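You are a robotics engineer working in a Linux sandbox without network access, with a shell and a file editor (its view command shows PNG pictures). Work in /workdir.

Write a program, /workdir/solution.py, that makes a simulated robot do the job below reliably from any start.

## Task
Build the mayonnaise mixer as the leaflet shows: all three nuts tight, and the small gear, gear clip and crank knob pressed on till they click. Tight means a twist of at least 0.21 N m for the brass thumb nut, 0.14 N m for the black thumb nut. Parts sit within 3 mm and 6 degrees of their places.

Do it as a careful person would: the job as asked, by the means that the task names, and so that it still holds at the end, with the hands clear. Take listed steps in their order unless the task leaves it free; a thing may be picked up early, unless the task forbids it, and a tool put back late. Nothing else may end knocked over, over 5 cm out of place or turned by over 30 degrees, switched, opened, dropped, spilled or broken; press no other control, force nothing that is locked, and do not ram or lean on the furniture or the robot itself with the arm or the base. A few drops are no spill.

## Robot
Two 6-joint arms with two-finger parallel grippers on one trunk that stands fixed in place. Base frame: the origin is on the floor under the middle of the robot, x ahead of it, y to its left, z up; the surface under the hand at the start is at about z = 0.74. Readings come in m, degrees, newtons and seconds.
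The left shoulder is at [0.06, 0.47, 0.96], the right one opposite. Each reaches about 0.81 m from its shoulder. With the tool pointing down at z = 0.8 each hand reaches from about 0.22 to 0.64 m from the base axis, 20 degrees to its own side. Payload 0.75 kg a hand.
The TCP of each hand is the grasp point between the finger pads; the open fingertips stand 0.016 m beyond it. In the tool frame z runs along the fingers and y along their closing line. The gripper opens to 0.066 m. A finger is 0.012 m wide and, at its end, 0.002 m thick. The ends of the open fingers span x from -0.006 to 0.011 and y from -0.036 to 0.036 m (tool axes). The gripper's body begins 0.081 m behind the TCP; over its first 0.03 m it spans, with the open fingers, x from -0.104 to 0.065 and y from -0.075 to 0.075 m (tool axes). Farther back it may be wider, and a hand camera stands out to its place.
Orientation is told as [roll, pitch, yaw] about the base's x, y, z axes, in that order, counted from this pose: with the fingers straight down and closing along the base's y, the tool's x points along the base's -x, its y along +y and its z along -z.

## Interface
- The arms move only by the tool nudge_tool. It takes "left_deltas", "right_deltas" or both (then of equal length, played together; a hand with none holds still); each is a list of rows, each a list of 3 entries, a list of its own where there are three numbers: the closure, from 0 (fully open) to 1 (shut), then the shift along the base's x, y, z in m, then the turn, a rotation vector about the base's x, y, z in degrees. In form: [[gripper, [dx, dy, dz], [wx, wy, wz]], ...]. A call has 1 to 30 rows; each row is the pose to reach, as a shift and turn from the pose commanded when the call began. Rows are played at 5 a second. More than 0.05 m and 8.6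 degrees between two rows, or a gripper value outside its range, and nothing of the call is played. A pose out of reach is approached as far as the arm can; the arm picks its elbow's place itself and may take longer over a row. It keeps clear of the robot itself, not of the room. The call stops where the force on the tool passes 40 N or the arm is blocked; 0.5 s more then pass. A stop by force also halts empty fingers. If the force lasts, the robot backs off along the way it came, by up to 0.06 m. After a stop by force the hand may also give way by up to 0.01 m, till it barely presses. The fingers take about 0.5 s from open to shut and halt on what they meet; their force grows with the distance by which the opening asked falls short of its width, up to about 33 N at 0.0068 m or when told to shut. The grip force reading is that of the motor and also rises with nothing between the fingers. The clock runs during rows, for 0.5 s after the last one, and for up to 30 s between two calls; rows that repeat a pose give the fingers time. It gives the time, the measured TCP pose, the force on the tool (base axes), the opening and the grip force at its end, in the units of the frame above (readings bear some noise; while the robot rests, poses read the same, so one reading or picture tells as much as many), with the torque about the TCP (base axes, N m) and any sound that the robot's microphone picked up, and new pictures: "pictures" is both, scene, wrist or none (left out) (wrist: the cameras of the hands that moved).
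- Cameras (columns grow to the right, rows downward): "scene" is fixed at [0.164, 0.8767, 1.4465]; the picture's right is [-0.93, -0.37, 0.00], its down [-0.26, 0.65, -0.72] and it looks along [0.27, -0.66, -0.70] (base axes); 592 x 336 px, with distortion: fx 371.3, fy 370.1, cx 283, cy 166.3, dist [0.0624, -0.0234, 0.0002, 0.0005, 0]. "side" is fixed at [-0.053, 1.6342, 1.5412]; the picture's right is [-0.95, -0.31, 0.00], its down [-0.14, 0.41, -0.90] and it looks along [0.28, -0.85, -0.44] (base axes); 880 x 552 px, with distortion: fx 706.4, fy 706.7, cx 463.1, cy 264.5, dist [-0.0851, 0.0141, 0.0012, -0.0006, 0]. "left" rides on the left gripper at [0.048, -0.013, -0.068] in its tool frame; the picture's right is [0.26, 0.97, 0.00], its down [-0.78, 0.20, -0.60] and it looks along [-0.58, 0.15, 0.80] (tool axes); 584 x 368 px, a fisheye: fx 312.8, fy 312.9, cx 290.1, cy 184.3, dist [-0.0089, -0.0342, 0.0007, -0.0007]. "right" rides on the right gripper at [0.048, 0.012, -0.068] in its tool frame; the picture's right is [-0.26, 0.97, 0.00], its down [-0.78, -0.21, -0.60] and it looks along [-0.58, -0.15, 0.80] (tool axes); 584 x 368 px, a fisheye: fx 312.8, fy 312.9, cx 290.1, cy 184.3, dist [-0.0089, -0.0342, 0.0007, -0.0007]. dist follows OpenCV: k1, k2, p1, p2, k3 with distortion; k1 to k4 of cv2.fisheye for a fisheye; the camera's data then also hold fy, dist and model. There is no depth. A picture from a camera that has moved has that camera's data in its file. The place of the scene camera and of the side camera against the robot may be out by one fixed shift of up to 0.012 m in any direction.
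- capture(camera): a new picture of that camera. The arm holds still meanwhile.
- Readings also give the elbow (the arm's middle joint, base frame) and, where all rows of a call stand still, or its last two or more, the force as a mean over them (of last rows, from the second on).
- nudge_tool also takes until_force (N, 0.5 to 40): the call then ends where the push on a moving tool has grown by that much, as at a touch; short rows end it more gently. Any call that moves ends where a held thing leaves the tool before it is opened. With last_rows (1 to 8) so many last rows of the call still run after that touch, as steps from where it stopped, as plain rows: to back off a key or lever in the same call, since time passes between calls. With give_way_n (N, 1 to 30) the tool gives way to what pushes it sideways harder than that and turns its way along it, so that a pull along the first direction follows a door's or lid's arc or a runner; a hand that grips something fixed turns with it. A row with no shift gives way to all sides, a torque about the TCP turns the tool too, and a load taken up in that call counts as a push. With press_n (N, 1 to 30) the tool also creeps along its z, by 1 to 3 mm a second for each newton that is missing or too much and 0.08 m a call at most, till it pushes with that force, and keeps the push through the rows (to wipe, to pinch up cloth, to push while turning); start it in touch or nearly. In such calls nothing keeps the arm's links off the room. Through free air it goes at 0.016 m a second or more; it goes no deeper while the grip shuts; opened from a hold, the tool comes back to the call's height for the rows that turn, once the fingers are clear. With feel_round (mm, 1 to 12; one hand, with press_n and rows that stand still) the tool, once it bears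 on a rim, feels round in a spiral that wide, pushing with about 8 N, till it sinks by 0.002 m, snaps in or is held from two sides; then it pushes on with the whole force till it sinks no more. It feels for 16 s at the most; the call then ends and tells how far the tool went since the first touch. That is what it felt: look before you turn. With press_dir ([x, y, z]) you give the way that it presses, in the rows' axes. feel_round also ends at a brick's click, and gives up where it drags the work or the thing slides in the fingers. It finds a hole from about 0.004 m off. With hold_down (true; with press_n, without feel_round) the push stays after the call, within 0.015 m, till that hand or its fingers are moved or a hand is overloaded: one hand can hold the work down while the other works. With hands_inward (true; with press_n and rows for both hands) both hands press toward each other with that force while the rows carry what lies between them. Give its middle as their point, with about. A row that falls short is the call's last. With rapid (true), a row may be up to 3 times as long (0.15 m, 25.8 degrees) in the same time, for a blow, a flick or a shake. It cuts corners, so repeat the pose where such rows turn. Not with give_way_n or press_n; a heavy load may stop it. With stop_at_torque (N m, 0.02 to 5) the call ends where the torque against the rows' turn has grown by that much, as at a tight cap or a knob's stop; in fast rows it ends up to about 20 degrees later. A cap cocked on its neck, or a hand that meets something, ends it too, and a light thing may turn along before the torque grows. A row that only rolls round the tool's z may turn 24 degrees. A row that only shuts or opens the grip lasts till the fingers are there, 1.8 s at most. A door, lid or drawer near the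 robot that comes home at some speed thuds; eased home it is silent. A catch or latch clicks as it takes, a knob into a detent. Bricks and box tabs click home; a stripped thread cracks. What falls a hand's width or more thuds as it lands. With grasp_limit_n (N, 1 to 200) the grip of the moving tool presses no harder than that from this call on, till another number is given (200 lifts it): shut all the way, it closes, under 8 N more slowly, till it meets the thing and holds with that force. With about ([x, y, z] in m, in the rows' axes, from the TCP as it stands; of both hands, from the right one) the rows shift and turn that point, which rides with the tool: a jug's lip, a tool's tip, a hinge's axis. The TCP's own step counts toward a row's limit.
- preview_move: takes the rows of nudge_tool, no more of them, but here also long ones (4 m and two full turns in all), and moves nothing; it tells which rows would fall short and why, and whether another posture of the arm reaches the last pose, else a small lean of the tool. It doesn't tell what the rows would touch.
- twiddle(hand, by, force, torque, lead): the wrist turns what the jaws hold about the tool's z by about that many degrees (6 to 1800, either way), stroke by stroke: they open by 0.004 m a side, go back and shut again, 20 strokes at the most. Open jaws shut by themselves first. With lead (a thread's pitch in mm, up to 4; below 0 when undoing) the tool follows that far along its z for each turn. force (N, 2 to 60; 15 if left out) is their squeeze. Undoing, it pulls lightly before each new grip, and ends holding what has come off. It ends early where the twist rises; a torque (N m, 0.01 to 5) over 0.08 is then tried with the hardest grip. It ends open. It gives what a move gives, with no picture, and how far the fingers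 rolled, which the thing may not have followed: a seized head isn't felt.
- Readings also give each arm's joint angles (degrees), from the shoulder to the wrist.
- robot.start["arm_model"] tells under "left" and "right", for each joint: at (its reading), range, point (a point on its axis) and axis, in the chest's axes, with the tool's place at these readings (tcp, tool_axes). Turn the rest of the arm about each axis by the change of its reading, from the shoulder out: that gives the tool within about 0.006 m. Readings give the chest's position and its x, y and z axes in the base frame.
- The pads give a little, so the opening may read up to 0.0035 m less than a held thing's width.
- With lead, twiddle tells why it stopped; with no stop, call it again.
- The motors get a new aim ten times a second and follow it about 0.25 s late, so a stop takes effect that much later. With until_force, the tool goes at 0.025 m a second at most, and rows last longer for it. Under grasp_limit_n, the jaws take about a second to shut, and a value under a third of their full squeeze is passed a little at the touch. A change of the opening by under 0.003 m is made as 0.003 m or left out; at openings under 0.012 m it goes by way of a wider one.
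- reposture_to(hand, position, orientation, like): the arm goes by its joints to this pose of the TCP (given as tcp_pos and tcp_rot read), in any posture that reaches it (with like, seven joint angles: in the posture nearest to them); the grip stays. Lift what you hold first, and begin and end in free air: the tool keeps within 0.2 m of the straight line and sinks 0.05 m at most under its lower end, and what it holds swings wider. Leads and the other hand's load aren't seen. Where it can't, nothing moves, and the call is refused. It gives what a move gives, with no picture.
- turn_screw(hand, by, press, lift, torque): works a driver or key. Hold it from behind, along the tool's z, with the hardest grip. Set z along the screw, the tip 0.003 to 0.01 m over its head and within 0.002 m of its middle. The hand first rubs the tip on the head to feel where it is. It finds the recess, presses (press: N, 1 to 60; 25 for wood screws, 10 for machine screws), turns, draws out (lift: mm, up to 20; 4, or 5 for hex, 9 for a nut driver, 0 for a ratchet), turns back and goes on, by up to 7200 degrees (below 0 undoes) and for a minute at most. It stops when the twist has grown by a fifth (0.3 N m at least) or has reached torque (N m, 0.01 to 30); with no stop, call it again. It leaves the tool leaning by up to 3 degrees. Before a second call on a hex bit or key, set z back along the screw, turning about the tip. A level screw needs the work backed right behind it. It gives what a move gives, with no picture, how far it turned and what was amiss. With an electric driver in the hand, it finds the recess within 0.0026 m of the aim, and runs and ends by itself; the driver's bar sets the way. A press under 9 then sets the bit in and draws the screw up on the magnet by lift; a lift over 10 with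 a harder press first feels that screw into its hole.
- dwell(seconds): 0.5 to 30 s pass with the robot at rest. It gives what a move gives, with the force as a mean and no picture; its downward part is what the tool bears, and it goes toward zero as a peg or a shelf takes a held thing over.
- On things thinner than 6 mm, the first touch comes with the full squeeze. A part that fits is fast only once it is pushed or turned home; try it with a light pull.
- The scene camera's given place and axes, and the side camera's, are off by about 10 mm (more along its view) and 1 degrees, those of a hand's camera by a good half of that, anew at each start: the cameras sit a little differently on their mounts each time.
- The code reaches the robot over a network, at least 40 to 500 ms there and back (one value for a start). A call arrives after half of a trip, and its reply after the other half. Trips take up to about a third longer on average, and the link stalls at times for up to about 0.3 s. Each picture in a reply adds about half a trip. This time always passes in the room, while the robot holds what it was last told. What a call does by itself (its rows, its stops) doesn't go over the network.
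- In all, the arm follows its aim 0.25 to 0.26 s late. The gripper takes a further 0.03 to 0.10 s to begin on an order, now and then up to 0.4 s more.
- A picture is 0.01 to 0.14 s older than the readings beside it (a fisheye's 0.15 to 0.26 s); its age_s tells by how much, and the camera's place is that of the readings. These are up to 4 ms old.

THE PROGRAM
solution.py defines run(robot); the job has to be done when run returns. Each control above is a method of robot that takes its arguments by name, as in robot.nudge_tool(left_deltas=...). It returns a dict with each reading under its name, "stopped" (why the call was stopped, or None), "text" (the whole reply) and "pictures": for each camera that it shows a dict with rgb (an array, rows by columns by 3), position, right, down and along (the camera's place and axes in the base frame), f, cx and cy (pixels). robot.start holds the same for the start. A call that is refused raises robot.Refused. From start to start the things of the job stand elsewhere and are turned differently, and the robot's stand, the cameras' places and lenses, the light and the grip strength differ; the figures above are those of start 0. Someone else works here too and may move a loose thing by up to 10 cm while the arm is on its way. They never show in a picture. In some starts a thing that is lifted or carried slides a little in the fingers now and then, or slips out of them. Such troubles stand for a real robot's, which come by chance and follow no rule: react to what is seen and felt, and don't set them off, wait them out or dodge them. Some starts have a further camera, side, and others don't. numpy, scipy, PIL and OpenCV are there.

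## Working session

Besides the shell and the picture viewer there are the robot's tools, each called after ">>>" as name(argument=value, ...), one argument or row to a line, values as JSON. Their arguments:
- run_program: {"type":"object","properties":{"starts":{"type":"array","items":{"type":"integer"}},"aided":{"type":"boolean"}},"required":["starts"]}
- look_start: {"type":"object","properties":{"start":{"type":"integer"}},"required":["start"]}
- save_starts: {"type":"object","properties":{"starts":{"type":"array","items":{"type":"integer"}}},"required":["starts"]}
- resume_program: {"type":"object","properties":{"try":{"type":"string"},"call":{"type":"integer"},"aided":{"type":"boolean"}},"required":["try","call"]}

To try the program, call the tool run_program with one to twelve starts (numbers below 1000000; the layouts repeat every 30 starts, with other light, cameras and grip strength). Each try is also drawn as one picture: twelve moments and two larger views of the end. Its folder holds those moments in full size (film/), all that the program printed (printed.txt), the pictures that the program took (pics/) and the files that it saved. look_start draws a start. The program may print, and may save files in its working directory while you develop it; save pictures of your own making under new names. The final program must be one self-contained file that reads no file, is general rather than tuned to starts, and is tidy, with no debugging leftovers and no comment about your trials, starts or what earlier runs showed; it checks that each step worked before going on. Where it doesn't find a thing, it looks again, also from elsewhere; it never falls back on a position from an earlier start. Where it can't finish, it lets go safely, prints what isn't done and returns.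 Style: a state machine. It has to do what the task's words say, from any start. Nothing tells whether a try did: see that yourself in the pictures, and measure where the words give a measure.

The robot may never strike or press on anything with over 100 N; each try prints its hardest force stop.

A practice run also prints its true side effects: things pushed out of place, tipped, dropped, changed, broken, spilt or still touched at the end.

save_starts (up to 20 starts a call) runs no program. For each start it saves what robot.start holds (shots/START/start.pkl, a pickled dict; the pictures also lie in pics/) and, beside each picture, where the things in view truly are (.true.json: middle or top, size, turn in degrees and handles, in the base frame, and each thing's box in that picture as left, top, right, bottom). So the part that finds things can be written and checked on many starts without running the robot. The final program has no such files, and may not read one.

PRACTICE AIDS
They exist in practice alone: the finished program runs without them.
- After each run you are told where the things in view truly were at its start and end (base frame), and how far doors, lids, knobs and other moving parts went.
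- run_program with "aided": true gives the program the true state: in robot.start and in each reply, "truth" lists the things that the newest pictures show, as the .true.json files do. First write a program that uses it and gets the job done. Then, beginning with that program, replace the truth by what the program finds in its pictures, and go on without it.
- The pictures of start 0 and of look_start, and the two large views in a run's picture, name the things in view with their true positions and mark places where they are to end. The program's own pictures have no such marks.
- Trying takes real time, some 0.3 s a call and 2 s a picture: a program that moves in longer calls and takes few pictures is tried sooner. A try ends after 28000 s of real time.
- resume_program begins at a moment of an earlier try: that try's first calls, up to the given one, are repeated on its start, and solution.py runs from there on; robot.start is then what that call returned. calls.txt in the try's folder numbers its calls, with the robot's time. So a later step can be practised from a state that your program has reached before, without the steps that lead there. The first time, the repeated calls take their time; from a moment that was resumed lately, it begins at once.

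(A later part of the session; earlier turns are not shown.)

```bash
cd /workdir && cat src/10_geometry.py src/20_vision.py
```

```text
from dataclasses import dataclass

import cv2
import numpy as np
from scipy.spatial import ConvexHull
from scipy.spatial.transform import Rotation

# ----------------------------------------------------------------------------
# Geometry. Lengths are in millimetres and angles in degrees; a pose is a 4 x 4 matrix. Places are told in the
# mixer's frame: its origin is on the tray under the jar's axis, x points to the crank and z up.
# ----------------------------------------------------------------------------
X, Y, Z = np.eye(3)


def unit(v):
    v = np.asarray(v, float)
    return v / np.maximum(np.linalg.norm(v, axis=-1, keepdims=True), 1e-12)


def norm(v):
    return float(np.linalg.norm(v))


def angle(a, b):
    return np.degrees(np.arccos(np.clip((unit(a) * unit(b)).sum(-1), -1, 1)))


def wrap(degrees, period=360.0):
    return (degrees + period / 2) % period - period / 2


def heading(v):
    return np.degrees(np.arctan2(v[..., 1], v[..., 0]))


def pose(at=(0, 0, 0), axes=np.eye(3)):
    T = np.zeros(np.broadcast_shapes(np.shape(at)[:-1], np.shape(axes)[:-2]) + (4, 4))
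    T[..., :3, :3], T[..., :3, 3], T[..., 3, 3] = axes, at, 1
    return T


def shift(x=0.0, y=0.0, z=0.0):
    return pose(np.stack(np.broadcast_arrays(x, y, z), -1))


def spin(axis, degrees):
    """Turns about the axis of that number."""
    a = np.radians(degrees)
    T = np.zeros(np.shape(a) + (4, 4))
    i, j = (axis + 1) % 3, (axis + 2) % 3
    T[..., 3, 3] = T[..., axis, axis] = 1
    T[..., i, i] = T[..., j, j] = np.cos(a)
    T[..., j, i], T[..., i, j] = np.sin(a), -np.sin(a)
    return T


def turn(vector, about=(0, 0, 0)):
    """The turn by a rotation vector about a point."""
    R = cv2.Rodrigues(np.radians(np.asarray(vector, float)))[0]
    return pose(about - R @ np.asarray(about, float), R)


def turn_of(T):
    return Rotation.from_matrix(T[..., :3, :3]).as_rotvec(degrees=True)


def inv(T):
    back = np.swapaxes(T[..., :3, :3], -1, -2)
    return pose(-(back @ T[..., :3, 3:])[..., 0], back)


def apply(T, points):
    points = np.asarray(points, float)
    if T.ndim > 2 and points.ndim > 1:
        return points @ np.swapaxes(T[..., :3, :3], -1, -2) + T[..., None, :3, 3]
    return points @ T[:3, :3].T + T[:3, 3] if T.ndim == 2 else T[..., :3, :3] @ points + T[..., :3, 3]


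def swing(a, b, about=(0, 0, 0)):
    """The shortest turn that takes direction a to direction b."""
    axis = np.cross(a, b)
    if norm(axis) < 1e-9:
        axis = np.cross(a, X if abs(unit(a)[0]) < 0.9 else Y)
    return turn(unit(axis) * angle(a, b), about)


def blend(A, B, share):
    return pose(A[:3, 3] + share * (B[:3, 3] - A[:3, 3]), (turn(share * turn_of(B @ inv(A))) @ A)[:3, :3])


def twist(A, B):
    """The shift and turn that lead from pose B to pose A."""
    return np.concatenate([A[..., :3, 3] - B[..., :3, 3], turn_of(A @ inv(B))], -1)


def gap(A, B):
    """Distance and angle between two poses."""
    step = twist(A, B)
    return norm(step[:3]), norm(step[3:])


def grid(*values):
    """Every combination of the values, as one array for each."""
    return [a.ravel() for a in np.meshgrid(*values, indexing='ij')]


# ----------------------------------------------------------------------------
# Pictures, shapes, and fitting a shape's edges to a picture.
# ----------------------------------------------------------------------------
class View:
    """A picture with its lens and the camera's pose."""

    def __init__(self, picture):
        self.rgb = picture['rgb']
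        self.height, self.width = self.rgb.shape[:2]
        self.focal = np.array([picture['f'], picture.get('fy', picture['f'])])
        self.centre = np.array([picture['cx'], picture['cy']])
        self.dist = np.array(picture.get('dist', np.zeros(5)), float)
        self.fisheye = picture.get('model') == 'fisheye'
        axes = np.column_stack([picture['right'], picture['down'], picture['along']])
        self.pose = pose(np.array(picture['position']) * 1000, Rotation.from_matrix(axes).as_matrix())
        self.smooth = cv2.GaussianBlur(self.rgb.astype(np.float32), (0, 0), 0.6)
        self.blockers = []
        self.maps = None

    def project(self, points):
        p = apply(inv(self.pose), points)
        k = self.dist
        if self.fisheye:
            r = np.hypot(p[..., 0], p[..., 1]) + 1e-9
            t = np.minimum(np.arctan2(r, p[..., 2]), 1.3)
            s = t * t
            flat = p[..., :2] * (t * (1 + s * (k[0] + s * (k[1] + s * (k[2] + s * k[3])))) / r)[..., None]
        else:
            flat = p[..., :2] / np.maximum(p[..., 2:], 1.0)
            s = np.minimum((flat ** 2).sum(-1, keepdims=True), 1.5)
            flat = flat * (1 + s * (k[0] + s * k[1]))
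        return flat * self.focal + self.centre

    def rays(self, pixels):
        flat = (np.asarray(pixels, float) - self.centre) / self.focal
        r = np.linalg.norm(flat, axis=-1, keepdims=True) + 1e-9
        k = self.dist if self.fisheye else [self.dist[0], self.dist[1], 0, 0]
        t = r
        for _ in range(12):
            s = np.minimum(t * t, 1.7)
            t = r / (1 + s * (k[0] + s * (k[1] + s * (k[2] + s * k[3]))))
        t = t if self.fisheye else np.arctan(t)
        return np.concatenate([flat / r * np.sin(t), np.cos(t)], -1) @ self.pose[:3, :3].T

    def at_height(self, pixels, z):
        rays = self.rays(pixels)
        return self.pose[:3, 3] + rays * ((z - self.pose[2, 3]) / np.minimum(rays[..., 2:], -1e-3))

    def inside(self, pixels, margin=3):
        ok = ((pixels >= margin) & (pixels < np.array([self.width, self.height]) - 1 - margin)).all(-1)
        if self.fisheye:
            ok &= np.linalg.norm((pixels - self.centre) / self.focal, axis=-1) < 0.98
        return ok

    def sample(self, pixels, image=None):
        flat = np.asarray(pixels, np.float32).reshape(-1, pixels.shape[-2], 2)
        image = self.smooth if image is None else image
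        got = cv2.remap(image, flat[..., 0], flat[..., 1], cv2.INTER_LINEAR, borderMode=cv2.BORDER_REPLICATE)
        return got.reshape(pixels.shape[:-1] + image.shape[2:])


class Shape:
    """Points on a thing's edges, and the solids that hide them. An edge with a radius is seen by its outline."""

    def __init__(self, spacing=1.5):
        self.spacing = spacing
        self.edges = np.zeros((0, 8))    # point, tangent, radius of the rounding, weight
        self.tubes = []
        self.hulls = []
        self.corners = np.zeros((0, 3))

    @property
    def bounds(self):
        return self.corners.min(0), self.corners.max(0)

    def curve(self, points, tangents, radius=0.0, weight=1.0):
        ones = np.ones(len(points))
        for side in ((1, -1) if np.any(radius) else (1,)):
            rows = np.column_stack([points, unit(tangents) * ones[:, None], side * radius * ones, weight * ones])
            self.edges = np.vstack([self.edges, rows])
        return self

    def line(self, a, b, radius=0.0, weight=1.0, end_radius=None):
        a, b = np.array(a, float), np.array(b, float)
        count = max(2, int(norm(b - a) / self.spacing + 0.43))
        share = (np.arange(count) + 0.5) / count
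        if end_radius is not None:
            radius = radius + share * (end_radius - radius)
        return self.curve(a + share[:, None] * (b - a), b - a, radius, weight)

    def outline(self, corners, z, radius=0.0, weight=1.0):
        for a, b in zip(corners, corners[1:] + corners[:1]):
            self.line((*a, z), (*b, z), radius, weight)
        return self

    def circle(self, r, z, at=(0, 0), radius=0.0, weight=1.0):
        a = np.linspace(0, 2 * np.pi, max(16, int(2 * np.pi * r / self.spacing)), endpoint=False)
        points = np.column_stack([at[0] + r * np.cos(a), at[1] + r * np.sin(a), z + 0 * a])
        return self.curve(points, np.column_stack([-np.sin(a), np.cos(a), 0 * a]), radius, weight)

    def tube(self, r, z0, z1, at=(0, 0), bore=0.0):
        self.tubes.append((at[0], at[1], z0, z1, r, bore))
        self.corners = np.vstack([self.corners, (at[0] - r, at[1] - r, z0), (at[0] + r, at[1] + r, z1)])
        return self

    def rod(self, r, z0, z1, at=(0, 0), bore=0.0, weight=1.0):
        return self.line((*at, z0), (*at, z1), r, weight).tube(r, z0, z1, at, bore)

    def teeth(self, count, root, tip, height, foot=2.1, point=0.45):
        """A gear's teeth, the first of them along x."""
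        for T in spin(2, np.arange(count) * 360 / count):
            for side in (1, -1):
                self.line(*apply(T, [(root, side * foot, height), (tip, side * point, height)]))
            self.line(*apply(T, [(tip, 0, 0), (tip, 0, height - 2)]), weight=0.3)
        return self.tube(tip - 1.5, 0, height)

    def hull(self, corners):
        self.hulls.append(np.unique(ConvexHull(corners).equations.round(6), axis=0))
        self.corners = np.vstack([self.corners, corners])
        return self

    def box(self, x0, x1, y0, y1, z0, z1):
        return self.hull([(x, y, z) for x in (x0, x1) for y in (y0, y1) for z in (z0, z1)])

    def add(self, other, z=0.0, at=(0, 0)):
        """Takes in another shape, shifted to its place."""
        offset = np.array([*at, z])
        self.edges = np.vstack([self.edges, other.edges + np.r_[offset, np.zeros(5)]])
        self.corners = np.vstack([self.corners, other.corners + offset])
        self.tubes += [(x + at[0], y + at[1], a + z, b + z, r, bore) for x, y, a, b, r, bore in other.tubes]
        self.hulls += [np.column_stack([h[:, :3], h[:, 3] - h[:, :3] @ offset]) for h in other.hulls]
        return self

    def contour(self, eye):
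        """The edge points as seen from the eye, all in the shape's own frame."""
        points, tangents, radius = self.edges[:, :3], self.edges[:, 3:6], self.edges[:, 6:7]
        to_eye = eye - points
        to_eye -= (to_eye * tangents).sum(1, keepdims=True) * tangents
        share = np.minimum(np.abs(radius) / (np.linalg.norm(to_eye, axis=1, keepdims=True) + 1e-9), 0.999)
        to_eye = unit(to_eye)
        return points + np.abs(radius) * share * to_eye + radius * np.sqrt(1 - share ** 2) * np.cross(tangents, to_eye)

    def hides(self, points, eye, skin=0.25):
        """Which points are hidden from the eye. The solids are taken smaller by the skin."""
        way = eye - points
        way = np.where(np.abs(way) < 1e-9, 1e-9, way)
        hidden = np.zeros(len(points), bool)
        for x, y, z0, z1, r, bore in self.tubes:
            p, w = points[:, :2] - (x, y), way[:, :2]
            a, b = (w * w).sum(1), (p * w).sum(1)
            root = np.sqrt(np.maximum(b * b - a * ((p * p).sum(1) - (r - skin) ** 2), 0))
            low, high = (z0 + skin - points[:, 2]) / way[:, 2], (z1 - skin - points[:, 2]) / way[:, 2]
            enter = np.maximum(np.maximum((-b - root) / a, np.minimum(low, high)), 0)
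            leave = np.minimum(np.minimum((-b + root) / a, np.maximum(low, high)), 1)
            out = np.maximum(*(np.linalg.norm(p + t[:, None] * w, axis=1) for t in (enter, leave)))
            hidden |= (enter < leave) & (out > (bore + skin if bore else -1))
        for planes in self.hulls:
            rate = way @ planes[:, :3].T
            t = -(points @ planes[:, :3].T + planes[:, 3] + skin) / np.where(np.abs(rate) < 1e-9, 1e-9, rate)
            hidden |= np.where(rate < 0, t, 0).max(1, initial=0) < np.where(rate >= 0, t, 1).min(1, initial=1)
        return hidden

    def distance(self, points):
        """How far the points are from the solids; below zero inside."""
        least = np.full(points.shape[:-1], np.inf)
        for x, y, z0, z1, r, bore in self.tubes:
            out = np.hypot(points[..., 0] - x, points[..., 1] - y)
            aside = np.maximum(out - r, bore - out) if bore else out - r
            along = np.maximum(z0 - points[..., 2], points[..., 2] - z1)
            least = np.minimum(least, np.where((aside > 0) & (along > 0), np.hypot(aside, along), np.maximum(aside, along)))
        for planes in self.hulls:
            least = np.minimum(least, (points @ planes[:, :3].T + planes[:, 3]).max(-1))
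        return least


def hidden_in(view, points, others=()):
    """Which points are hidden by the fingers or by other (shape, pose) pairs."""
    eye = view.pose[:3, 3]
    hidden = np.zeros(len(points), bool)
    for shape, T in [(shape, view.pose @ T) for shape, T in view.blockers] + list(others):
        back = inv(T)
        hidden |= shape.hides(apply(back, points), apply(back, eye), skin=-0.8)
    return hidden


def seen_edges(view, shape, T, others=()):
    """The shape's visible edge points: their numbers, places in its frame, pixels and normals in the picture."""
    eye = apply(inv(T), view.pose[:3, 3])
    points = shape.contour(eye)
    pixels = view.project(apply(T, points))
    along = view.project(apply(T, points + 0.2 * shape.edges[:, 3:6])) - pixels
    ok = view.inside(pixels) & (np.linalg.norm(along, axis=1) * np.linalg.norm(points - eye, axis=1) > 12)
    ok[ok] = ~shape.hides(points[ok], eye)
    ok[ok] = ~hidden_in(view, apply(T, points[ok]), others)
    return np.flatnonzero(ok), points[ok], pixels[ok], unit(along[ok])[:, ::-1] * (1, -1)


def edges_across(view, pixels, normals, reach):
    """Along each normal: the offsets in pixels at which the picture has an edge, and how clear each is (0 to 1)."""
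    steps = np.arange(-reach - 1, reach + 1.01, 0.5)
    line = pixels[:, None] + steps[None, :, None] * normals[:, None]
    aside = 1.2 * normals[:, None, ::-1] * (1, -1)
    left, middle, right = (view.sample(line + side * aside) for side in (-1, 0, 1))
    profile = (left + middle + right) / 3
    slope = np.linalg.norm(profile[:, 2:] - profile[:, :-2], axis=2)
    skew = np.linalg.norm(right - left, axis=2)[:, 2:-2] / 2.4
    before, here, after = slope[:, :-2], slope[:, 1:-1], slope[:, 2:]
    peak = (here >= before) & (here > after)
    offsets = steps[2:-2] + 0.25 * (before - after) / np.where(peak, before - 2 * here + after, -1e9)
    strength = np.maximum(here - 1.5 * skew - 1.5, 0) * peak
    return offsets, strength / (strength + 10)


@dataclass
class Fit:
    pose: np.ndarray
    score: float       # the share of the expected edges that the picture has
    count: int
    spread: np.ndarray    # covariance of shift and turn, in the shape's axes


def nudged(T, step, pivot):
    return T @ shift(*step[:3]) @ turn(step[3:], pivot)


def fit_shape(views, shape, guess, doubt, reach=6.0, others=(), start=None, pivot=(0, 0, 0)):
    """Moves the shape so that its edges lie on those of the pictures. Doubt: how far the guess may be off along
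    and about its own axes; reach: how far, in pixels, the start may be off. Where there are several pictures,
    each may slide a little, as its camera's place isn't known exactly."""
    T = guess if start is None else start
    pivot = np.asarray(pivot, float)
    slack = [(len(views) > 1) * 0.7 * view.focal[0] / norm(view.pose[:3, 3] - T[:3, 3]) for view in views]
    prior = np.diag(1 / np.square(np.r_[doubt, np.repeat(slack, 2)] + 1e-3))
    slides = np.zeros((len(views), 2))
    result = Fit(T, 0.0, 0, np.linalg.inv(prior)[:6, :6])
    for width in sorted({reach, *(w for w in (8.0, 4.0, 2.5, 2.0) if w < reach)}, reverse=True):
        rows = []
        for k, view in enumerate(views):
            index, points, pixels, normals = seen_edges(view, shape, T, others)
            if len(index) >= 8:
                rate = ((view.project(apply(T, points + 0.01 * np.eye(3)[:, None])) - pixels) * normals).sum(2).T / 0.01
                slopes = np.column_stack([rate, np.radians(np.cross(points - pivot, rate)), np.kron(np.eye(len(views))[k], normals)])
                rows.append((*edges_across(view, pixels + slides[k], normals, np.ceil(width + 1)), slopes,
                             shape.edges[index, 7] * min(1.0, 150 / len(index))))
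        if not rows:
            return result
        offsets, clear, slopes, weights = (np.concatenate(column) for column in zip(*rows))
        off = inv(guess) @ T
        so_far = np.r_[apply(off, pivot) - pivot, turn_of(off), slides.ravel()]
        step = np.zeros(len(prior))
        for sigma in np.geomspace(width / 2, max(width / 4.5, 0.45), 5):
            miss = offsets - (slopes @ step)[:, None]
            likely = clear * np.exp(-0.5 * (miss / sigma) ** 2)
            total = likely.sum(1)
            trust = weights / (total + 0.25) / sigma ** 2
            normal = (slopes * (trust * total)[:, None]).T @ slopes + prior
            step += np.linalg.solve(normal, slopes.T @ (trust * (likely * miss).sum(1)) - prior @ (so_far + step))
        T, slides = nudged(T, step[:6], pivot), slides + step[6:].reshape(-1, 2)
        found = (np.minimum(1.6 * clear, 1) * np.exp(-0.5 * ((offsets - (slopes @ step)[:, None]) / 0.8) ** 2)).max(1)
        result = Fit(T, float(found @ weights / weights.sum()), len(weights), np.linalg.inv(normal)[:6, :6])
    return result


def edge_maps(view):
    """For eight directions: how clearly the picture has an edge across that direction at or next to each pixel."""
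    if view.maps is None:
        dx, dy = (cv2.Sobel(view.smooth, cv2.CV_32F, a, 1 - a) / 8 for a in (1, 0))
        xx, xy, yy = (dx * dx).sum(2), (dx * dy).sum(2), (dy * dy).sum(2)
        view.maps = []
        for a in np.arange(8) * np.pi / 8:
            c, s = np.float32(np.cos(a)), np.float32(np.sin(a))
            across = np.maximum(c * c * xx + 2 * c * s * xy + s * s * yy, 0)
            strength = np.maximum(np.sqrt(across) - 1.5 * np.sqrt(np.maximum(xx + yy - across, 0)) - 2, 0)
            view.maps.append(cv2.GaussianBlur(cv2.dilate(strength / (strength + 8), np.ones((3, 3))), (0, 0), 1.0))
    return view.maps


def slide_shape(view, shape, T, radius, others=(), count=1):
    """Slides the shape's outline over the picture. Gives (score, pose) for the places where it matches best."""
    index, points, pixels, normals = seen_edges(view, shape, T, others)
    if len(index) < 8:
        return []
    maps, radius, skip = edge_maps(view), int(radius), max(1, len(index) // 250)
    total = np.zeros((2 * radius + 1,) * 2, np.float32)
    bins = np.round(np.arctan2(normals[:, 1], normals[:, 0]) * 8 / np.pi).astype(int) % 8
    weights = shape.edges[index, 7]
    for (u, v), k, weight in zip(np.round(pixels[::skip]).astype(int) - radius, bins[::skip], weights[::skip]):
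        patch = maps[k][max(v, 0):v + 2 * radius + 1, max(u, 0):u + 2 * radius + 1]
        total[max(-v, 0):max(-v, 0) + patch.shape[0], max(-u, 0):max(-u, 0) + patch.shape[1]] += weight * patch
    total /= weights[::skip].sum()
    rows, columns = np.nonzero(total >= cv2.dilate(total, np.ones((7, 7))))
    middle, eye = pixels.mean(0), view.pose[:3, 3]
    ray, distance = view.rays(middle), np.linalg.norm(apply(T, points) - eye, axis=1).mean()
    return [(float(total[rows[i], columns[i]]),
             pose(distance * (view.rays(middle + (columns[i] - radius, rows[i] - radius)) - ray)) @ T)
            for i in np.argsort(-total[rows, columns])[:count]]
```

```bash
cd /workdir && cat src/30_shapes.py src/40_arm.py
```

```text
# ----------------------------------------------------------------------------
# The shapes of the fingers, the mixer's base and its parts.
# ----------------------------------------------------------------------------
def finger_shape(opening):
    """Both fingers in the tool frame."""
    s = Shape()
    for side in (1, -1):
        def at(x, y, z):
            return np.array([x, side * (y + opening / 2), z])
        near, far, near_out, far_out = at(8.9, -0.2, 14.4), at(-1, -0.2, 14.4), at(8.9, 1.4, 14.4), at(-1, 1.4, 14.4)
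        knee, knee_out, back = at(16.4, 3.9, -24), at(16.4, 18.9, -24), at(-20.3, 5.1, -40)
        s.line(near, far, weight=2).line(near_out, knee_out).line(far, back).line(near, knee, weight=0.5)
        s.hull([near, far, near_out, far_out, knee, knee_out, back, at(-31, 8, -70), at(-31, 32, -70),
                at(19, 8, -70), at(19, 32, -70)])
        s.hull([at(x, y, z) for x, z in ((16, -24), (23, -31), (26.5, -40), (25, -52), (10, -60), (5, -30))
                for y in (4.5, 25)])
    return s


def gripper_points(opening):
    """Points on the outside of the gripper, in the tool frame."""
    points = []
    for z, x0, x1, y0, y1 in FINGER_SECTIONS:
        points += [(x, side * (y + opening / 2), z) for x in (x0, (x0 + x1) / 2, x1) for y in (y0, y1) for side in (1, -1)]
    points += zip(*grid(np.linspace(-104, 65, 7), np.linspace(-75, 75, 7), [-81]))
    points += zip(*grid([-104, -20, 65], [-75, 0, 75], [-115]))
    points += zip(*grid([32, 68], [-30, 0, 30], [-62]))
    points += zip(*grid([-45, 45], [-45, 45], [-160, -210]))
    return np.array(points)


FINGER_SECTIONS = [(z, *(np.interp(-z, (-15, 24, 40, 70), ends) for ends in
                         ((-1.5, -15, -21, -31), (9, 16.5, 26.5, 26.5), (0, 4, 5, 8), (1.6, 19, 27, 40))))
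                   for z in (15, 10, 5, 0, -7, -15, -24, -33, -43, -55, -68)]
POSTS = ((-15, 85), (-15, -85), (93.5, 0))
TABLE_TOP, BASE_TOP, POST_TOP = -12.0, 12.0, 108.0


def base_shape():
    """The mixer's base on its tray."""
    s = Shape(4.0)
    s.outline([(-70.8, -101.1), (111.2, -101.1), (111.2, 101.1), (-70.8, 101.1)], 14.4, 3).box(-73, 113.4, -103.3, 103.3, 0.6, 16.6)
    s.spacing = 2.5
    s.circle(56, 17.3).circle(60.8, 17.3)
    s.spacing = 1.5
    for at in POSTS:
        s.rod(8.7, 17.4, 107.7, at, weight=0.5).circle(8.7, 107.7, at)
    for at in POSTS[:2]:
        s.rod(3.85, 107.7, 128, at).circle(3.85, 128, at, weight=0.5)
    s.spacing = 8
    for z in (-2, -8):
        s.outline([(-170, -400), (130, -400), (130, 400), (-170, 400)], z)
    return s.box(-170, 130, -400, 400, -8, -2)


def room_shape():
    """What the hands keep clear of besides the parts: table, tray, base and leaflet."""
    s = Shape().box(-600, 600, -1200, 1200, -200, TABLE_TOP).box(-170, 130, -400, 400, -200, 0)
    s.box(-75, 115, -105, 105, -100, BASE_TOP).tube(61, 0, 18, bore=56)
    for at in POSTS:
        s.tube(9, 0, POST_TOP, at)
    for at in POSTS[:2]:
        s.tube(4, 0, 128, at)
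    return s.hull([(x, y, z) for x, z in ((190, -12), (270, 270), (400, 270), (400, -12)) for y in (-330, 330)])


BASE, ROOM = base_shape(), room_shape()


# ----------------------------------------------------------------------------
# The arms: kinematics, their errors as the pictures show them, and moves that allow for the joints' friction.
# ----------------------------------------------------------------------------
SIDE = {'left': 1, 'right': -1}
UPPER_ARM, FOREARM, HAND, CRANK = np.hypot(300, 60), 300.0, 200.0, np.degrees(np.arctan2(60, 300))
FLANGE = spin(1, 90)
LOWEST, HIGHEST = np.array([-120, -80, 27, -165, 14, -170]), np.array([120, 66, 160, 165, 122, 170])
SAG = np.array([0, 0.3, 0.5, 0, 0, 0])
PLAY = np.array([0.22, 0.7, 0.28, 0.12, 0.12, 0.12])    # how far a joint trails its command
FULL_OPENING = 66.0


def joint_frames(q):
    """The frames after each of the six joints, and the tool's, from the shoulder."""
    frames = [spin(2, q[..., 0])]
    frames.append(frames[-1] @ spin(1, q[..., 1] + CRANK))
    frames.append(frames[-1] @ shift(z=UPPER_ARM) @ spin(1, q[..., 2] - CRANK - 90))
    frames.append(frames[-1] @ shift(x=FOREARM) @ spin(0, q[..., 3]))
    frames.append(frames[-1] @ spin(1, q[..., 4]))
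    frames.append(frames[-1] @ spin(0, q[..., 5]))
    return frames + [frames[-1] @ shift(x=HAND) @ FLANGE]


def joints_for(T):
    """The joint angles for tool poses told from the shoulder. Out of reach, the elbow comes out straight."""
    way = apply(T, -HAND * Z)
    far = np.clip(np.linalg.norm(way, axis=-1), 50, UPPER_ARM + FOREARM - 1e-6)
    bend = 180 - np.degrees(np.arccos((UPPER_ARM ** 2 + FOREARM ** 2 - far ** 2) / (2 * UPPER_ARM * FOREARM)))
    lift = np.degrees(np.arccos((UPPER_ARM ** 2 + far ** 2 - FOREARM ** 2) / (2 * UPPER_ARM * far)))
    arm = [heading(way), angle(way, Z) - lift - CRANK, bend + CRANK]
    M = inv(spin(2, arm[0]) @ spin(1, arm[1] + arm[2] - 90)) @ T @ inv(FLANGE)
    wrist = [np.arctan2(M[..., 1, 0], -M[..., 2, 0]), np.arccos(np.clip(M[..., 0, 0], -1, 1)), np.arctan2(M[..., 0, 1], M[..., 0, 2])]
    return np.stack(arm + [np.degrees(a) for a in wrist], -1)


def jacobian(q, point=(0, 0, 0)):
    """For a degree of each joint: the shift of a point that rides with the tool, and the turn."""
    frames = np.array(joint_frames(q))
    axes = frames[np.arange(6), :3, (2, 1, 1, 0, 1, 0)]
    return np.column_stack([np.radians(np.cross(axes, apply(frames[6], point) - frames[:6, :3, 3])), axes]).T


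class Hand:
    def __init__(self, robot, name, origin):
        self.robot, self.name = robot, name
        self.shoulder = 1000 * (np.array(robot.start['chest position']) + robot.start['arm_model'][name]['point'][1])
        self.read(robot.start)
        self.told_mount = inv(pose(self.shoulder) @ joint_frames(self.reading)[-1]) @ View(robot.start['pictures'][name]).pose
        # The shoulder's place, the joints' offsets, and the shift and turn of the camera on its mount.
        self.expected = np.r_[self.shoulder - origin, np.zeros(12)]
        self.doubt = np.array([25, 25, 15, 2, 2, 2, 3, 3, 3, 5, 5, 5, 0.5, 0.5, 0.5])
        self.errors = self.expected.copy()
        self.sightings = []
        self.side = np.zeros(6)    # the way that each joint last went
        self.closure = 0.0
        self.load = None    # the part in the fingers, and its pose in the tool frame

    def read(self, reply):
        self.reply = reply
        axes = Rotation.from_euler('xyz', reply[self.name + '_tcp_rot'], degrees=True).as_matrix() @ np.diag([-1, 1, -1])
        T = pose(1000 * np.array(reply[self.name + '_tcp_pos']) - self.shoulder, axes)
        sign = -SIDE[self.name]
        q = np.delete(reply[self.name + '_joint angles'], 2) * (sign, 1, 1, sign, 1, sign)
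        J = jacobian(q)
        self.reading = q + np.linalg.solve(J.T @ J + np.eye(6), J.T @ twist(T, joint_frames(q)[-1]))
        self.opening = 1000 * reply[self.name + '_opening']

    @property
    def joints(self):
        return self.reading + self.errors[3:9]

    @property
    def mount(self):
        return pose(self.errors[9:12]) @ turn(self.errors[12:], self.told_mount[:3, 3]) @ self.told_mount

    @property
    def tool(self):
        return self.tool_at(self.joints)

    def tool_at(self, q):
        return pose(self.errors[:3]) @ joint_frames(q)[-1]

    def joints_for(self, T):
        return joints_for(pose(-self.errors[:3]) @ T)

    def margin(self, q):
        """How many degrees the joints have to spare; below zero where the arm can't take that posture."""
        q = q - self.errors[3:9] * (1, 1, 0, 1, 1, 1)
        spare = np.minimum(q - LOWEST, HIGHEST - q)
        spare[..., 2] -= max(self.errors[5], 0)
        return spare.min(-1)

    def learn(self):
        """Finds the errors that best explain where the camera was seen to be."""
        trust = np.ones(len(self.sightings))
        for _ in range(4):
            normal = np.diag(self.doubt ** -2.0)
            pull = normal @ (self.expected - self.errors)
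            for k, (reading, camera, spread) in enumerate(self.sightings):
                q, mount = reading + self.errors[3:9], self.mount
                tool = self.tool_at(q)
                J = np.column_stack([np.eye(6, 3), jacobian(q, mount[:3, 3]), np.kron(np.eye(2), tool[:3, :3])])
                miss, weight = twist(camera, tool @ mount), np.linalg.inv(spread)
                normal += trust[k] * J.T @ weight @ J
                pull += trust[k] * J.T @ weight @ miss
                trust[k] = 1 / (1 + miss @ weight @ miss / 25) if _ else 1
            self.errors = self.errors + np.linalg.solve(normal, pull)

    def follow(self, path, rest=0, **options):
        """Goes through the joint angles of the path, leading each joint by its play. Gives the last reply."""
        here, side = self.joints, self.side
        aims = [here + side * PLAY]
        for q in path:
            goes = np.abs(q - here) > 0.04
            here, side = np.where(goes, q, here), np.where(goes, np.sign(q - here), side)
            aims.append(here + side * PLAY)
        poses = list(joint_frames(np.array(aims) - self.errors[3:9] + SAG)[-1])
        rows = poses[:1]
        for A, B in zip(poses, poses[1:]):
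            count = int(np.ceil(max(np.divide(gap(A, B), (49, 8.4))) + 1e-9))
            rows += [blend(A, B, (k + 1) / count) for k in range(count)]
        rows += rows[-1:] * rest
        self.side = side
        while len(rows) > 1:
            last = len(rows) <= 31
            count = len(rows) - 1 if last else min(30, len(rows) - 5)
            steps = [twist(T, rows[0]) for T in rows[1:count + 1]]
            reply = self.nudge(steps, **{k: v for k, v in options.items() if last or k != 'pictures'})
            if reply['stopped'] or self.fell_short:
                self.side = np.zeros(6)
                break
            rows = rows[count:]
        return reply

    def nudge(self, steps, **options):
        rows = [[self.closure, [float(a) / 1000 for a in step[:3]], [float(a) for a in step[3:]]] for step in steps]
        self.read(self.robot.nudge_tool(**{self.name + '_deltas': rows}, **options))
        return self.reply

    @property
    def fell_short(self):
        return any('out of reach' in key for key in self.reply)

    def set_opening(self, width):
        self.closure = float(np.clip(1 - width / FULL_OPENING, 0, 1))

    def swing_through(self, corners, speed=1.0, **options):
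        """Goes by the joints through these postures, starting and ending gently."""
        corners = np.array([self.joints, *corners])
        fine = np.concatenate([np.linspace(a, b, 12, endpoint=False) for a, b in zip(corners, corners[1:])] + [corners[-1:]])
        poses = self.tool_at(fine)
        steps = twist(poses[1:], poses[:-1])
        cost = np.maximum(np.linalg.norm(steps[:, :3], axis=1) / 38, np.linalg.norm(steps[:, 3:], axis=1) / 7.5) / speed
        done = np.r_[0, np.cumsum(cost + 1e-6)]
        pace = np.ones(int(np.ceil(done[-1] + 1.2)))
        pace[[0, -1]] = 0.4
        marks = np.cumsum(pace) / pace.sum() * done[-1]
        return self.follow(np.column_stack([np.interp(marks, done, joint) for joint in fine.T]), **options)

    def straight_to(self, T, step=12.0, **options):
        begin = self.tool
        count = int(np.ceil(max(np.divide(gap(begin, T), (step, 4))) + 1e-9))
        return self.follow(self.joints_for(np.array([blend(begin, T, (k + 1) / count) for k in range(count)])), **options)

    def settle(self, T, point=(0, 0, 0), within=0.6, across=None, tries=5):
        """Corrects the tool's pose till a point that rides with it is in its place, across the given direction."""
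        across = T[:3, 2] if across is None else across
        flat = np.eye(3) - np.outer(across, across)
        for _ in range(tries):
            miss = twist(T @ pose(point), self.tool @ pose(point))
            if norm(flat @ miss[:3]) > 3 or abs(miss[:3] @ across) > 2.5 or norm(miss[3:]) > 1.5:
                self.follow([self.joints_for(T)])
            elif norm(flat @ miss[:3]) > within:
                J = jacobian(self.joints, point)
                J = np.vstack([flat @ J[:3], 0.1 * across @ J[:3], 0.5 * J[3:]])
                goal = np.r_[flat @ miss[:3], 0.1 * across @ miss[:3], 0.5 * miss[3:]]
                self.follow([self.joints + np.linalg.solve(J.T @ J + np.diag([150, 2000, 300, 0.3, 0.3, 1]), J.T @ goal)])
            else:
                break
        return norm(flat @ (apply(T, point) - apply(self.tool, point)))

    def view(self, picture=None):
        """The hand camera's picture, with the camera's true pose."""
        view = View(picture or self.robot.capture(camera=self.name)['pictures'][self.name])
        view.pose = self.tool @ self.mount
        view.blockers = [(finger_shape(self.opening), inv(self.mount))]
        if self.load:
            view.blockers.append((self.load[0].shape, inv(self.mount) @ self.load[1]))
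        return view
```

```bash
cd /workdir && cat src/50_planning.py src/60_calibration.py dev/harness.py dev/build.py dev/m_close.py
```

```text
# ----------------------------------------------------------------------------
# Planning: clearance, ways through free air, and places to look from.
# ----------------------------------------------------------------------------
GAZE = unit([0, -0.24, 1])    # where a thing is best seen in a hand camera: just beyond the fingertips


class Trouble(Exception):
    """A step can't be done the way it was tried."""


def clearance(poses, points, obstacles):
    """For each pose of the points: their least distance from the (shape, pose) obstacles."""
    cloud = apply(poses, points)
    least = np.full(len(poses), np.inf)
    for shape, T in obstacles:
        local = apply(inv(T), cloud)
        low, high = shape.bounds
        near = ((local > low - 45) & (local < high + 45)).all(-1)
        distance = np.full(near.shape, 45.0)
        distance[near] = shape.distance(local[near])
        least = np.minimum(least, distance.min(1))
    return least


def moving_points(hand):
    points = gripper_points(max(hand.opening, FULL_OPENING * (1 - hand.closure)))
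    if hand.load:
        points = np.vstack([points, apply(hand.load[1], hand.load[0].skin)])
    return points


def travel(hand, q, obstacles, room=25.0, **options):
    """Goes to a posture through free air, in an arch as high as it has to be."""
    points, begin = moving_points(hand), hand.joints
    best = None
    for rise in (0, 6, 12, 20, 30, 42):
        up = np.array([0, -rise, 0, 0, 0, 0])
        corners = [begin + 0.04 * (q - begin) + up, q + 0.04 * (begin - q) + up, q] if rise else [q]
        fine = np.concatenate([np.linspace(a, b, 2 + int(np.abs(b - a).max() / 2.5)) for a, b in zip([begin] + corners, corners)])
        poses = hand.tool_at(fine)
        free = clearance(poses, points, obstacles)
        need = np.minimum.reduce([np.full(len(fine), room)] + [
            free[end] - 2 + 0.25 * np.linalg.norm(poses[:, :3, 3] - poses[end, :3, 3], axis=1) for end in (0, -1)])
        spare = (free - need).min()
        if best is None or spare > best[0]:
            best = spare, corners
        if spare > 0:
            break
    reply = hand.swing_through(best[1], **options)
    if reply['stopped']:
        raise Trouble(f'the {hand.name} arm was stopped on its way ({reply["stopped"]})')
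    return reply


def lookouts(hand, point, distance, obstacles, room=25.0):
    """The postures from which the hand's camera sees the point: joints, and the direction from point to camera."""
    way, lean, roll = grid(np.arange(0, 360, 30), np.arange(5, 66, 10), np.arange(0, 360, 20))
    frames = pose(point) @ spin(2, way) @ spin(1, lean) @ shift(z=distance)
    tools = frames @ spin(2, roll) @ swing(GAZE, -Z) @ inv(hand.mount)
    q = hand.joints_for(tools)
    ok = hand.margin(q) > 3
    ok[ok] = clearance(tools[ok], moving_points(hand), obstacles) > room
    return q[ok], frames[ok, :3, 2]


def effort(hand, q, begin=None):
    """About the seconds that it takes to get to each posture."""
    return np.linalg.norm((q - (hand.joints if begin is None else begin)) * (1.3, 1.3, 1, 0.8, 0.8, 0.8), axis=-1) / 37


def look_from(hand, q, obstacles):
    return hand.view(travel(hand, q, obstacles, rest=2, pictures='wrist')['pictures'][hand.name])


# ----------------------------------------------------------------------------
# Finding the mixer, and measuring the arms against it.
# ----------------------------------------------------------------------------
TABLE_HEIGHT = 740.0
SIGHTING_NOISE = np.diag(np.square([0.3, 0.3, 0.3, 0.06, 0.06, 0.06]))


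def teal_middle(view, height):
    """The middle of the largest teal patch, taken to lie at that height."""
    r, g, b = np.moveaxis(view.smooth, 2, 0)
    teal = (g > 1.35 * r + 8) & (b > 1.25 * r + 6) & (b < 1.25 * g) & (g < 1.45 * b)
    count, labels, stats, _ = cv2.connectedComponentsWithStats(cv2.morphologyEx(teal.astype(np.uint8), cv2.MORPH_OPEN, np.ones((3, 3))))
    if count < 2 or stats[1:, 4].max() < 150:
        return None
    largest = view.at_height(np.argwhere(labels == 1 + stats[1:, 4].argmax())[:, ::-1], height)
    points = view.at_height(np.argwhere(labels > 0)[:, ::-1], height)
    points = points[np.linalg.norm(points - np.median(largest, 0), axis=1) < 190]
    return np.percentile(points, (4, 96), axis=0).mean(0)


def find_mixer(robot):
    """The mixer's origin in the robot's frame, roughly."""
    for camera in ('scene', 'side', 'left', 'right'):
        if camera in robot.start['pictures']:
            view = View(robot.start['pictures'][camera])
            middle = teal_middle(view, TABLE_HEIGHT - TABLE_TOP + BASE_TOP)
            if middle is not None:
                guess = pose(middle - (20, 0, BASE_TOP))
                found = (slide_shape(view, BASE, guess, 35) or [(0, guess)])[0][1]
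                return view.at_height(view.project(found[:3, 3]), guess[2, 3])
    raise Trouble('the mixer base is nowhere to be seen')


def measure_fingers(hand, view, wide):
    """The camera's mount as the fingers' edges show it, and the score of the fit."""
    placed, blockers = view.pose, view.blockers
    view.pose, view.blockers = hand.told_mount, []
    shape, known = blockers[0][0], hand.told_mount @ inv(hand.mount)
    starts = [known] + (list(shift(*grid((-7, 0, 7), (-7, 0, 7)))) if wide else [])
    fit = max((fit_shape([view], shape, np.eye(4), [5, 5, 5, 0.5, 0.5, 0.5], 14 if wide else 5, start=T) for T in starts),
              key=lambda f: f.score)
    view.pose, view.blockers = placed, blockers
    return fit.score, twist(inv(fit.pose) @ hand.told_mount, hand.told_mount)


def sight_mixer(hand, view, shape, others=(), wide=False):
    """Fits the fixed shape to the picture and tells the hand where its camera was. False if it isn't seen."""
    eye, tool = view.pose[:3, 3], hand.tool
    doubt = [30, 30, 30, 8, 8, 8] if wide else [3, 3, 3, 1, 1, 1]
    fit = fit_shape([view], shape, np.eye(4), doubt, 10 if wide else 4, others, pivot=eye)
    if wide and fit.score < 0.55:
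        matches = [match for roll, pitch in zip(*grid(range(-12, 13, 3), (-4, 0, 4)))
                   for match in slide_shape(view, shape, turn(roll * tool[:3, 2] + pitch * tool[:3, 1], tool[:3, 3]), 75)]
        fits = [fit_shape([view], shape, T, doubt, 10, pivot=eye) for _, T in sorted(matches, key=lambda m: -m[0])[:4]]
        fit = max(fits + [fit], key=lambda f: f.score)
    note('sight', fit.score, fit.count, twist(inv(fit.pose) @ view.pose, view.pose))
    if fit.score < 0.4 or fit.count < 80:
        return False
    hand.sightings.append((hand.reading, inv(fit.pose) @ view.pose, 4 * fit.spread + SIGHTING_NOISE))
    hand.learn()
    view.pose = inv(fit.pose) @ view.pose
    return True


def calibrate(hand, obstacles):
    """Looks at the base from postures that tell most about the arm's errors."""
    q = np.vstack([lookouts(hand, (10, 30 * SIDE[hand.name], 40), distance, obstacles, 44)[0] for distance in (230, 300, 380)])
    q = q[clearance(shift(z=-35) @ hand.tool_at(q), moving_points(hand), obstacles) > 40]
    q = q[::1 + len(q) // 400]
    slopes = np.array([np.column_stack([np.eye(6, 3), jacobian(a, hand.mount[:3, 3]), np.kron(np.eye(2), hand.tool_at(a)[:3, :3])]) for a in q])
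    news = np.swapaxes(slopes, 1, 2) @ np.linalg.inv(2 * SIGHTING_NOISE) @ slopes
    known, fingers = np.diag(hand.doubt ** -2.0), []
    for _ in range(18):
        gain = np.linalg.slogdet(known + news)[1]
        choice = np.argmax(gain - 0.45 * effort(hand, q))
        view = look_from(hand, q[choice], obstacles)
        fingers.append(measure_fingers(hand, view, wide=sum(score > 0.7 for score, _ in fingers) < 2))
        best = max(score for score, _ in fingers)
        if best > 0.55:
            hand.expected[9:] = np.median([error for score, error in fingers if score > best - 0.15], 0)
            hand.doubt[9:] = (0.4, 0.4, 0.4, 0.3, 0.3, 0.3)
            hand.learn()
        view = hand.view(hand.reply['pictures'][hand.name])
        if sight_mixer(hand, view, BASE, wide=True):
            known = known + news[choice]
        note(hand.name, 'calibration', len(hand.sightings), fingers[-1][0], hand.errors)
        q, news = np.delete(q, choice, 0), np.delete(news, choice, 0)
        if len(hand.sightings) >= 10:
            return
    raise Trouble(f'the {hand.name} camera did not find the base often enough')


def park(hand, obstacles):
    travel(hand, np.array([-15.0 * SIDE[hand.name], -35, 105, 0, 95, 0]), obstacles)




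# ---- DEV HARNESS ----
import pickle as _pk, time as _tm, traceback as _tb, sys as _sys, types as _ty, os as _os
class Logged:
    def __init__(s,robot,n=0):
        s._r=robot; s.start=robot.start; s.Refused=robot.Refused; s.n=n; s.calls=[]; s.views=[]; s.t=robot.start.get('t',0); s.truth={}; s.seen(robot.start)
    def seen(s,rep):
        for name in {t['name'] for t in rep.get('truth',[])}: s.truth[name]=[t for t in rep['truth'] if t['name']==name]
    def __getattr__(s,name):
        def f(**kw):
            rep=getattr(s._r,name)(**kw); s.n+=1; s.t=rep.get('t',s.t); s.seen(rep)
            s.calls.append(dict(n=s.n,name=name,kw=kw,rep={k:v for k,v in rep.items() if k!='pictures'}))
            for c,p in rep.get('pictures',{}).items(): p['n']=s.n; p['cam']=c; _os.makedirs('my',exist_ok=True); cv2.imwrite(f'my/{s.n:03d}_{c}.png',p['rgb'][:,:,::-1],[cv2.IMWRITE_PNG_COMPRESSION,1])
            return rep
        return f
LOG=None; _logf=None
def note(*a):
    global _logf
    if _logf is None: _logf=open('log.txt','a')
    np.set_printoptions(precision=2,suppress=True,linewidth=200)
    print(f'[{LOG.n} {LOG.t:.0f}s cpu{_tm.process_time():.0f}]' if LOG else '',*[round(float(x),2) if isinstance(x,(float,np.floating)) else x for x in a],file=_logf,flush=True)
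_view0=Hand.view
def _view(self,picture=None):
    picture=picture or self.robot.capture(camera=self.name)['pictures'][self.name]
    v=_view0(self,picture); v.n=picture.get('n')
    LOG.views.append(dict(n=v.n,cam=self.name,pose=v.pose,mount=self.mount,opening=self.opening,reading=self.reading,tag=getattr(LOG,'__dict__').get('tag'),load=self.load and (self.load[0].name,self.load[1]),lens={k:x for k,x in picture.items() if k!='rgb'}))
    return v
Hand.view=_view
class _P(_pk.Pickler):
    def persistent_id(s,o):
        if isinstance(o,Logged): return ('robot',)
        if isinstance(o,type) and globals().get(o.__name__) is o and o.__module__==Hand.__module__: return ('g',o.__name__)
        if 'Part' in globals() and isinstance(o,Part): return ('part',o.name)
        if isinstance(o,dict) and 'pictures' in o: return ('reply',_pk.dumps({k:v for k,v in o.items() if k!='pictures'}))
        if isinstance(o,View): return ('none',)
class _U(_pk.Unpickler):
    def persistent_load(s,p):
        return LOG if p[0]=='robot' else globals()[p[1]] if p[0]=='g' else PARTS[p[1]] if p[0]=='part' else _pk.loads(p[1]) if p[0]=='reply' else None
def checkpoint(state,label=''):
    _os.makedirs('ck',exist_ok=True)
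    with open(f'ck/{LOG.n}.pkl','wb') as f: _P(f).dump(state)
    note('CHECKPOINT',label); flush()
def restore(path):
    with open(path,'rb') as f: return _U(f).load()
def flush():
    with open('log.pkl','wb') as f: _pk.dump(dict(calls=LOG.calls,views=LOG.views),f)
def run(robot):
    global LOG
    LOG=Logged(robot,globals().get('RESUME',(0,0))[1])
    try: main(LOG)
    except Exception: note(_tb.format_exc()); print(_tb.format_exc()[-700:])
    flush()
"""python3 dev/build.py [main.py] [run call] : src + harness + main -> solution.py ; no args: final build"""
import sys,glob,re
src=''.join(open(f).read() for f in sorted(glob.glob('/workdir/src/[0-9]*.py')))
if len(sys.argv)>1:
    src+=open('/workdir/dev/harness.py').read()
    if len(sys.argv)>2: src+=f"RESUME=('/workdir/runs/{sys.argv[2]}',{sys.argv[3]})\n"
    src+=open(sys.argv[1]).read()
else:
    out=[]; 
    for l in src.split('\n'):
        if re.match(r'\s*(note|checkpoint)\(',l): continue
        out.append(l)
    src='\n'.join(out).rstrip()+'\n'
src="import os as _o\nfor _k in ('OMP_NUM_THREADS','OPENBLAS_NUM_THREADS'): _o.environ[_k]='1'\n"*(len(sys.argv)>1)+src
compile(src,'solution.py','exec'); open('/workdir/solution.py','w').write(src); print(len(src.split('\n')),'lines')
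def truth_things(origin):
    out=[]
    for name,ts in LOG.truth.items():
        for t in ts: out.append((name,np.array(t['centre'])*1000-origin,np.array(t['size'])*1000,t))
    return out
def main(robot):
    origin=find_mixer(robot); hands={n:Hand(robot,n,origin) for n in SIDE}
    d=LOG.truth['gear deck'][0]['centre']; O=np.array([round((d[0]*1000-55)/50)*50+15,round((d[1]*1000+252)/50)*50-2,752.])
    rough=[(ROOM,np.eye(4)),(Shape().box(-170,130,-400,400,0,100),np.eye(4))]
    things=truth_things(O)
    obst=[(ROOM,np.eye(4))]+[(Shape().tube(max(sz[:2])/2 if n!='gear deck' else 90,-20,t['foot_top_z'][1]*1000-752,c[:2]),np.eye(4)) for n,c,sz,t in things]
    park(hands['right'],rough)
    for hn in ('left','right'):
        h=hands[hn]; LOG.tag='cal'
        calibrate(h,rough)
        note(hn,'root error',h.errors[:3]-(h.shoulder-O))
        for rd,cam,sp in h.sightings: note('  res',twist(cam,h.tool_at(rd+h.errors[3:9])@h.mount))
        for n,c,sz,t in sorted(things,key=lambda x:x[1][1]*SIDE[hn]):
            if (c[1]>30)!=(hn=='left'): continue
            LOG.tag=(n,c)
            q,dirs=lookouts(h,c,125+0.55*max(sz),obst,14)
            if len(q)==0: q,dirs=lookouts(h,c,175+0.55*max(sz),obst,14)
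            if len(q)==0: note('no lookout',n); continue
            used=[]
            for k in range(4):
                cost=effort(h,q)*0.25+(8*(1-dirs[:,2]) if k==0 else 3*dirs[:,2])
                for u in used: cost=cost+3*np.maximum(0,1-angle(dirs,u)/70)
                i=cost.argmin(); used.append(dirs[i]); look_from(h,q[i],obst)
        LOG.tag='settle'
        rng=np.random.default_rng(1)
        for k in range(6):
            p=np.array([rng.uniform(-60,0),SIDE[hn]*rng.uniform(20,90),rng.uniform(165,200)])
            way,lean=heading(p-h.errors[:3]),np.arange(0,50,5)
            Ts=pose(p)@spin(2,way)@spin(1,180-lean)@spin(2,rng.uniform(-90,90)); q=h.joints_for(Ts); i=np.argmax(h.margin(q)>4)
            travel(h,h.joints_for(shift(z=25)@Ts[i]),obst); h.straight_to(Ts[i]); e0=twist(Ts[i],h.tool); n0=LOG.n
            r=h.settle(Ts[i],(0,0,20),0.4,Z,8); note('settle',lean[i],e0,'calls',LOG.n-n0,r,twist(Ts[i],h.tool))
            sight_mixer(h,h.view(),BASE)
        park(h,obst)
    checkpoint(hands)
```

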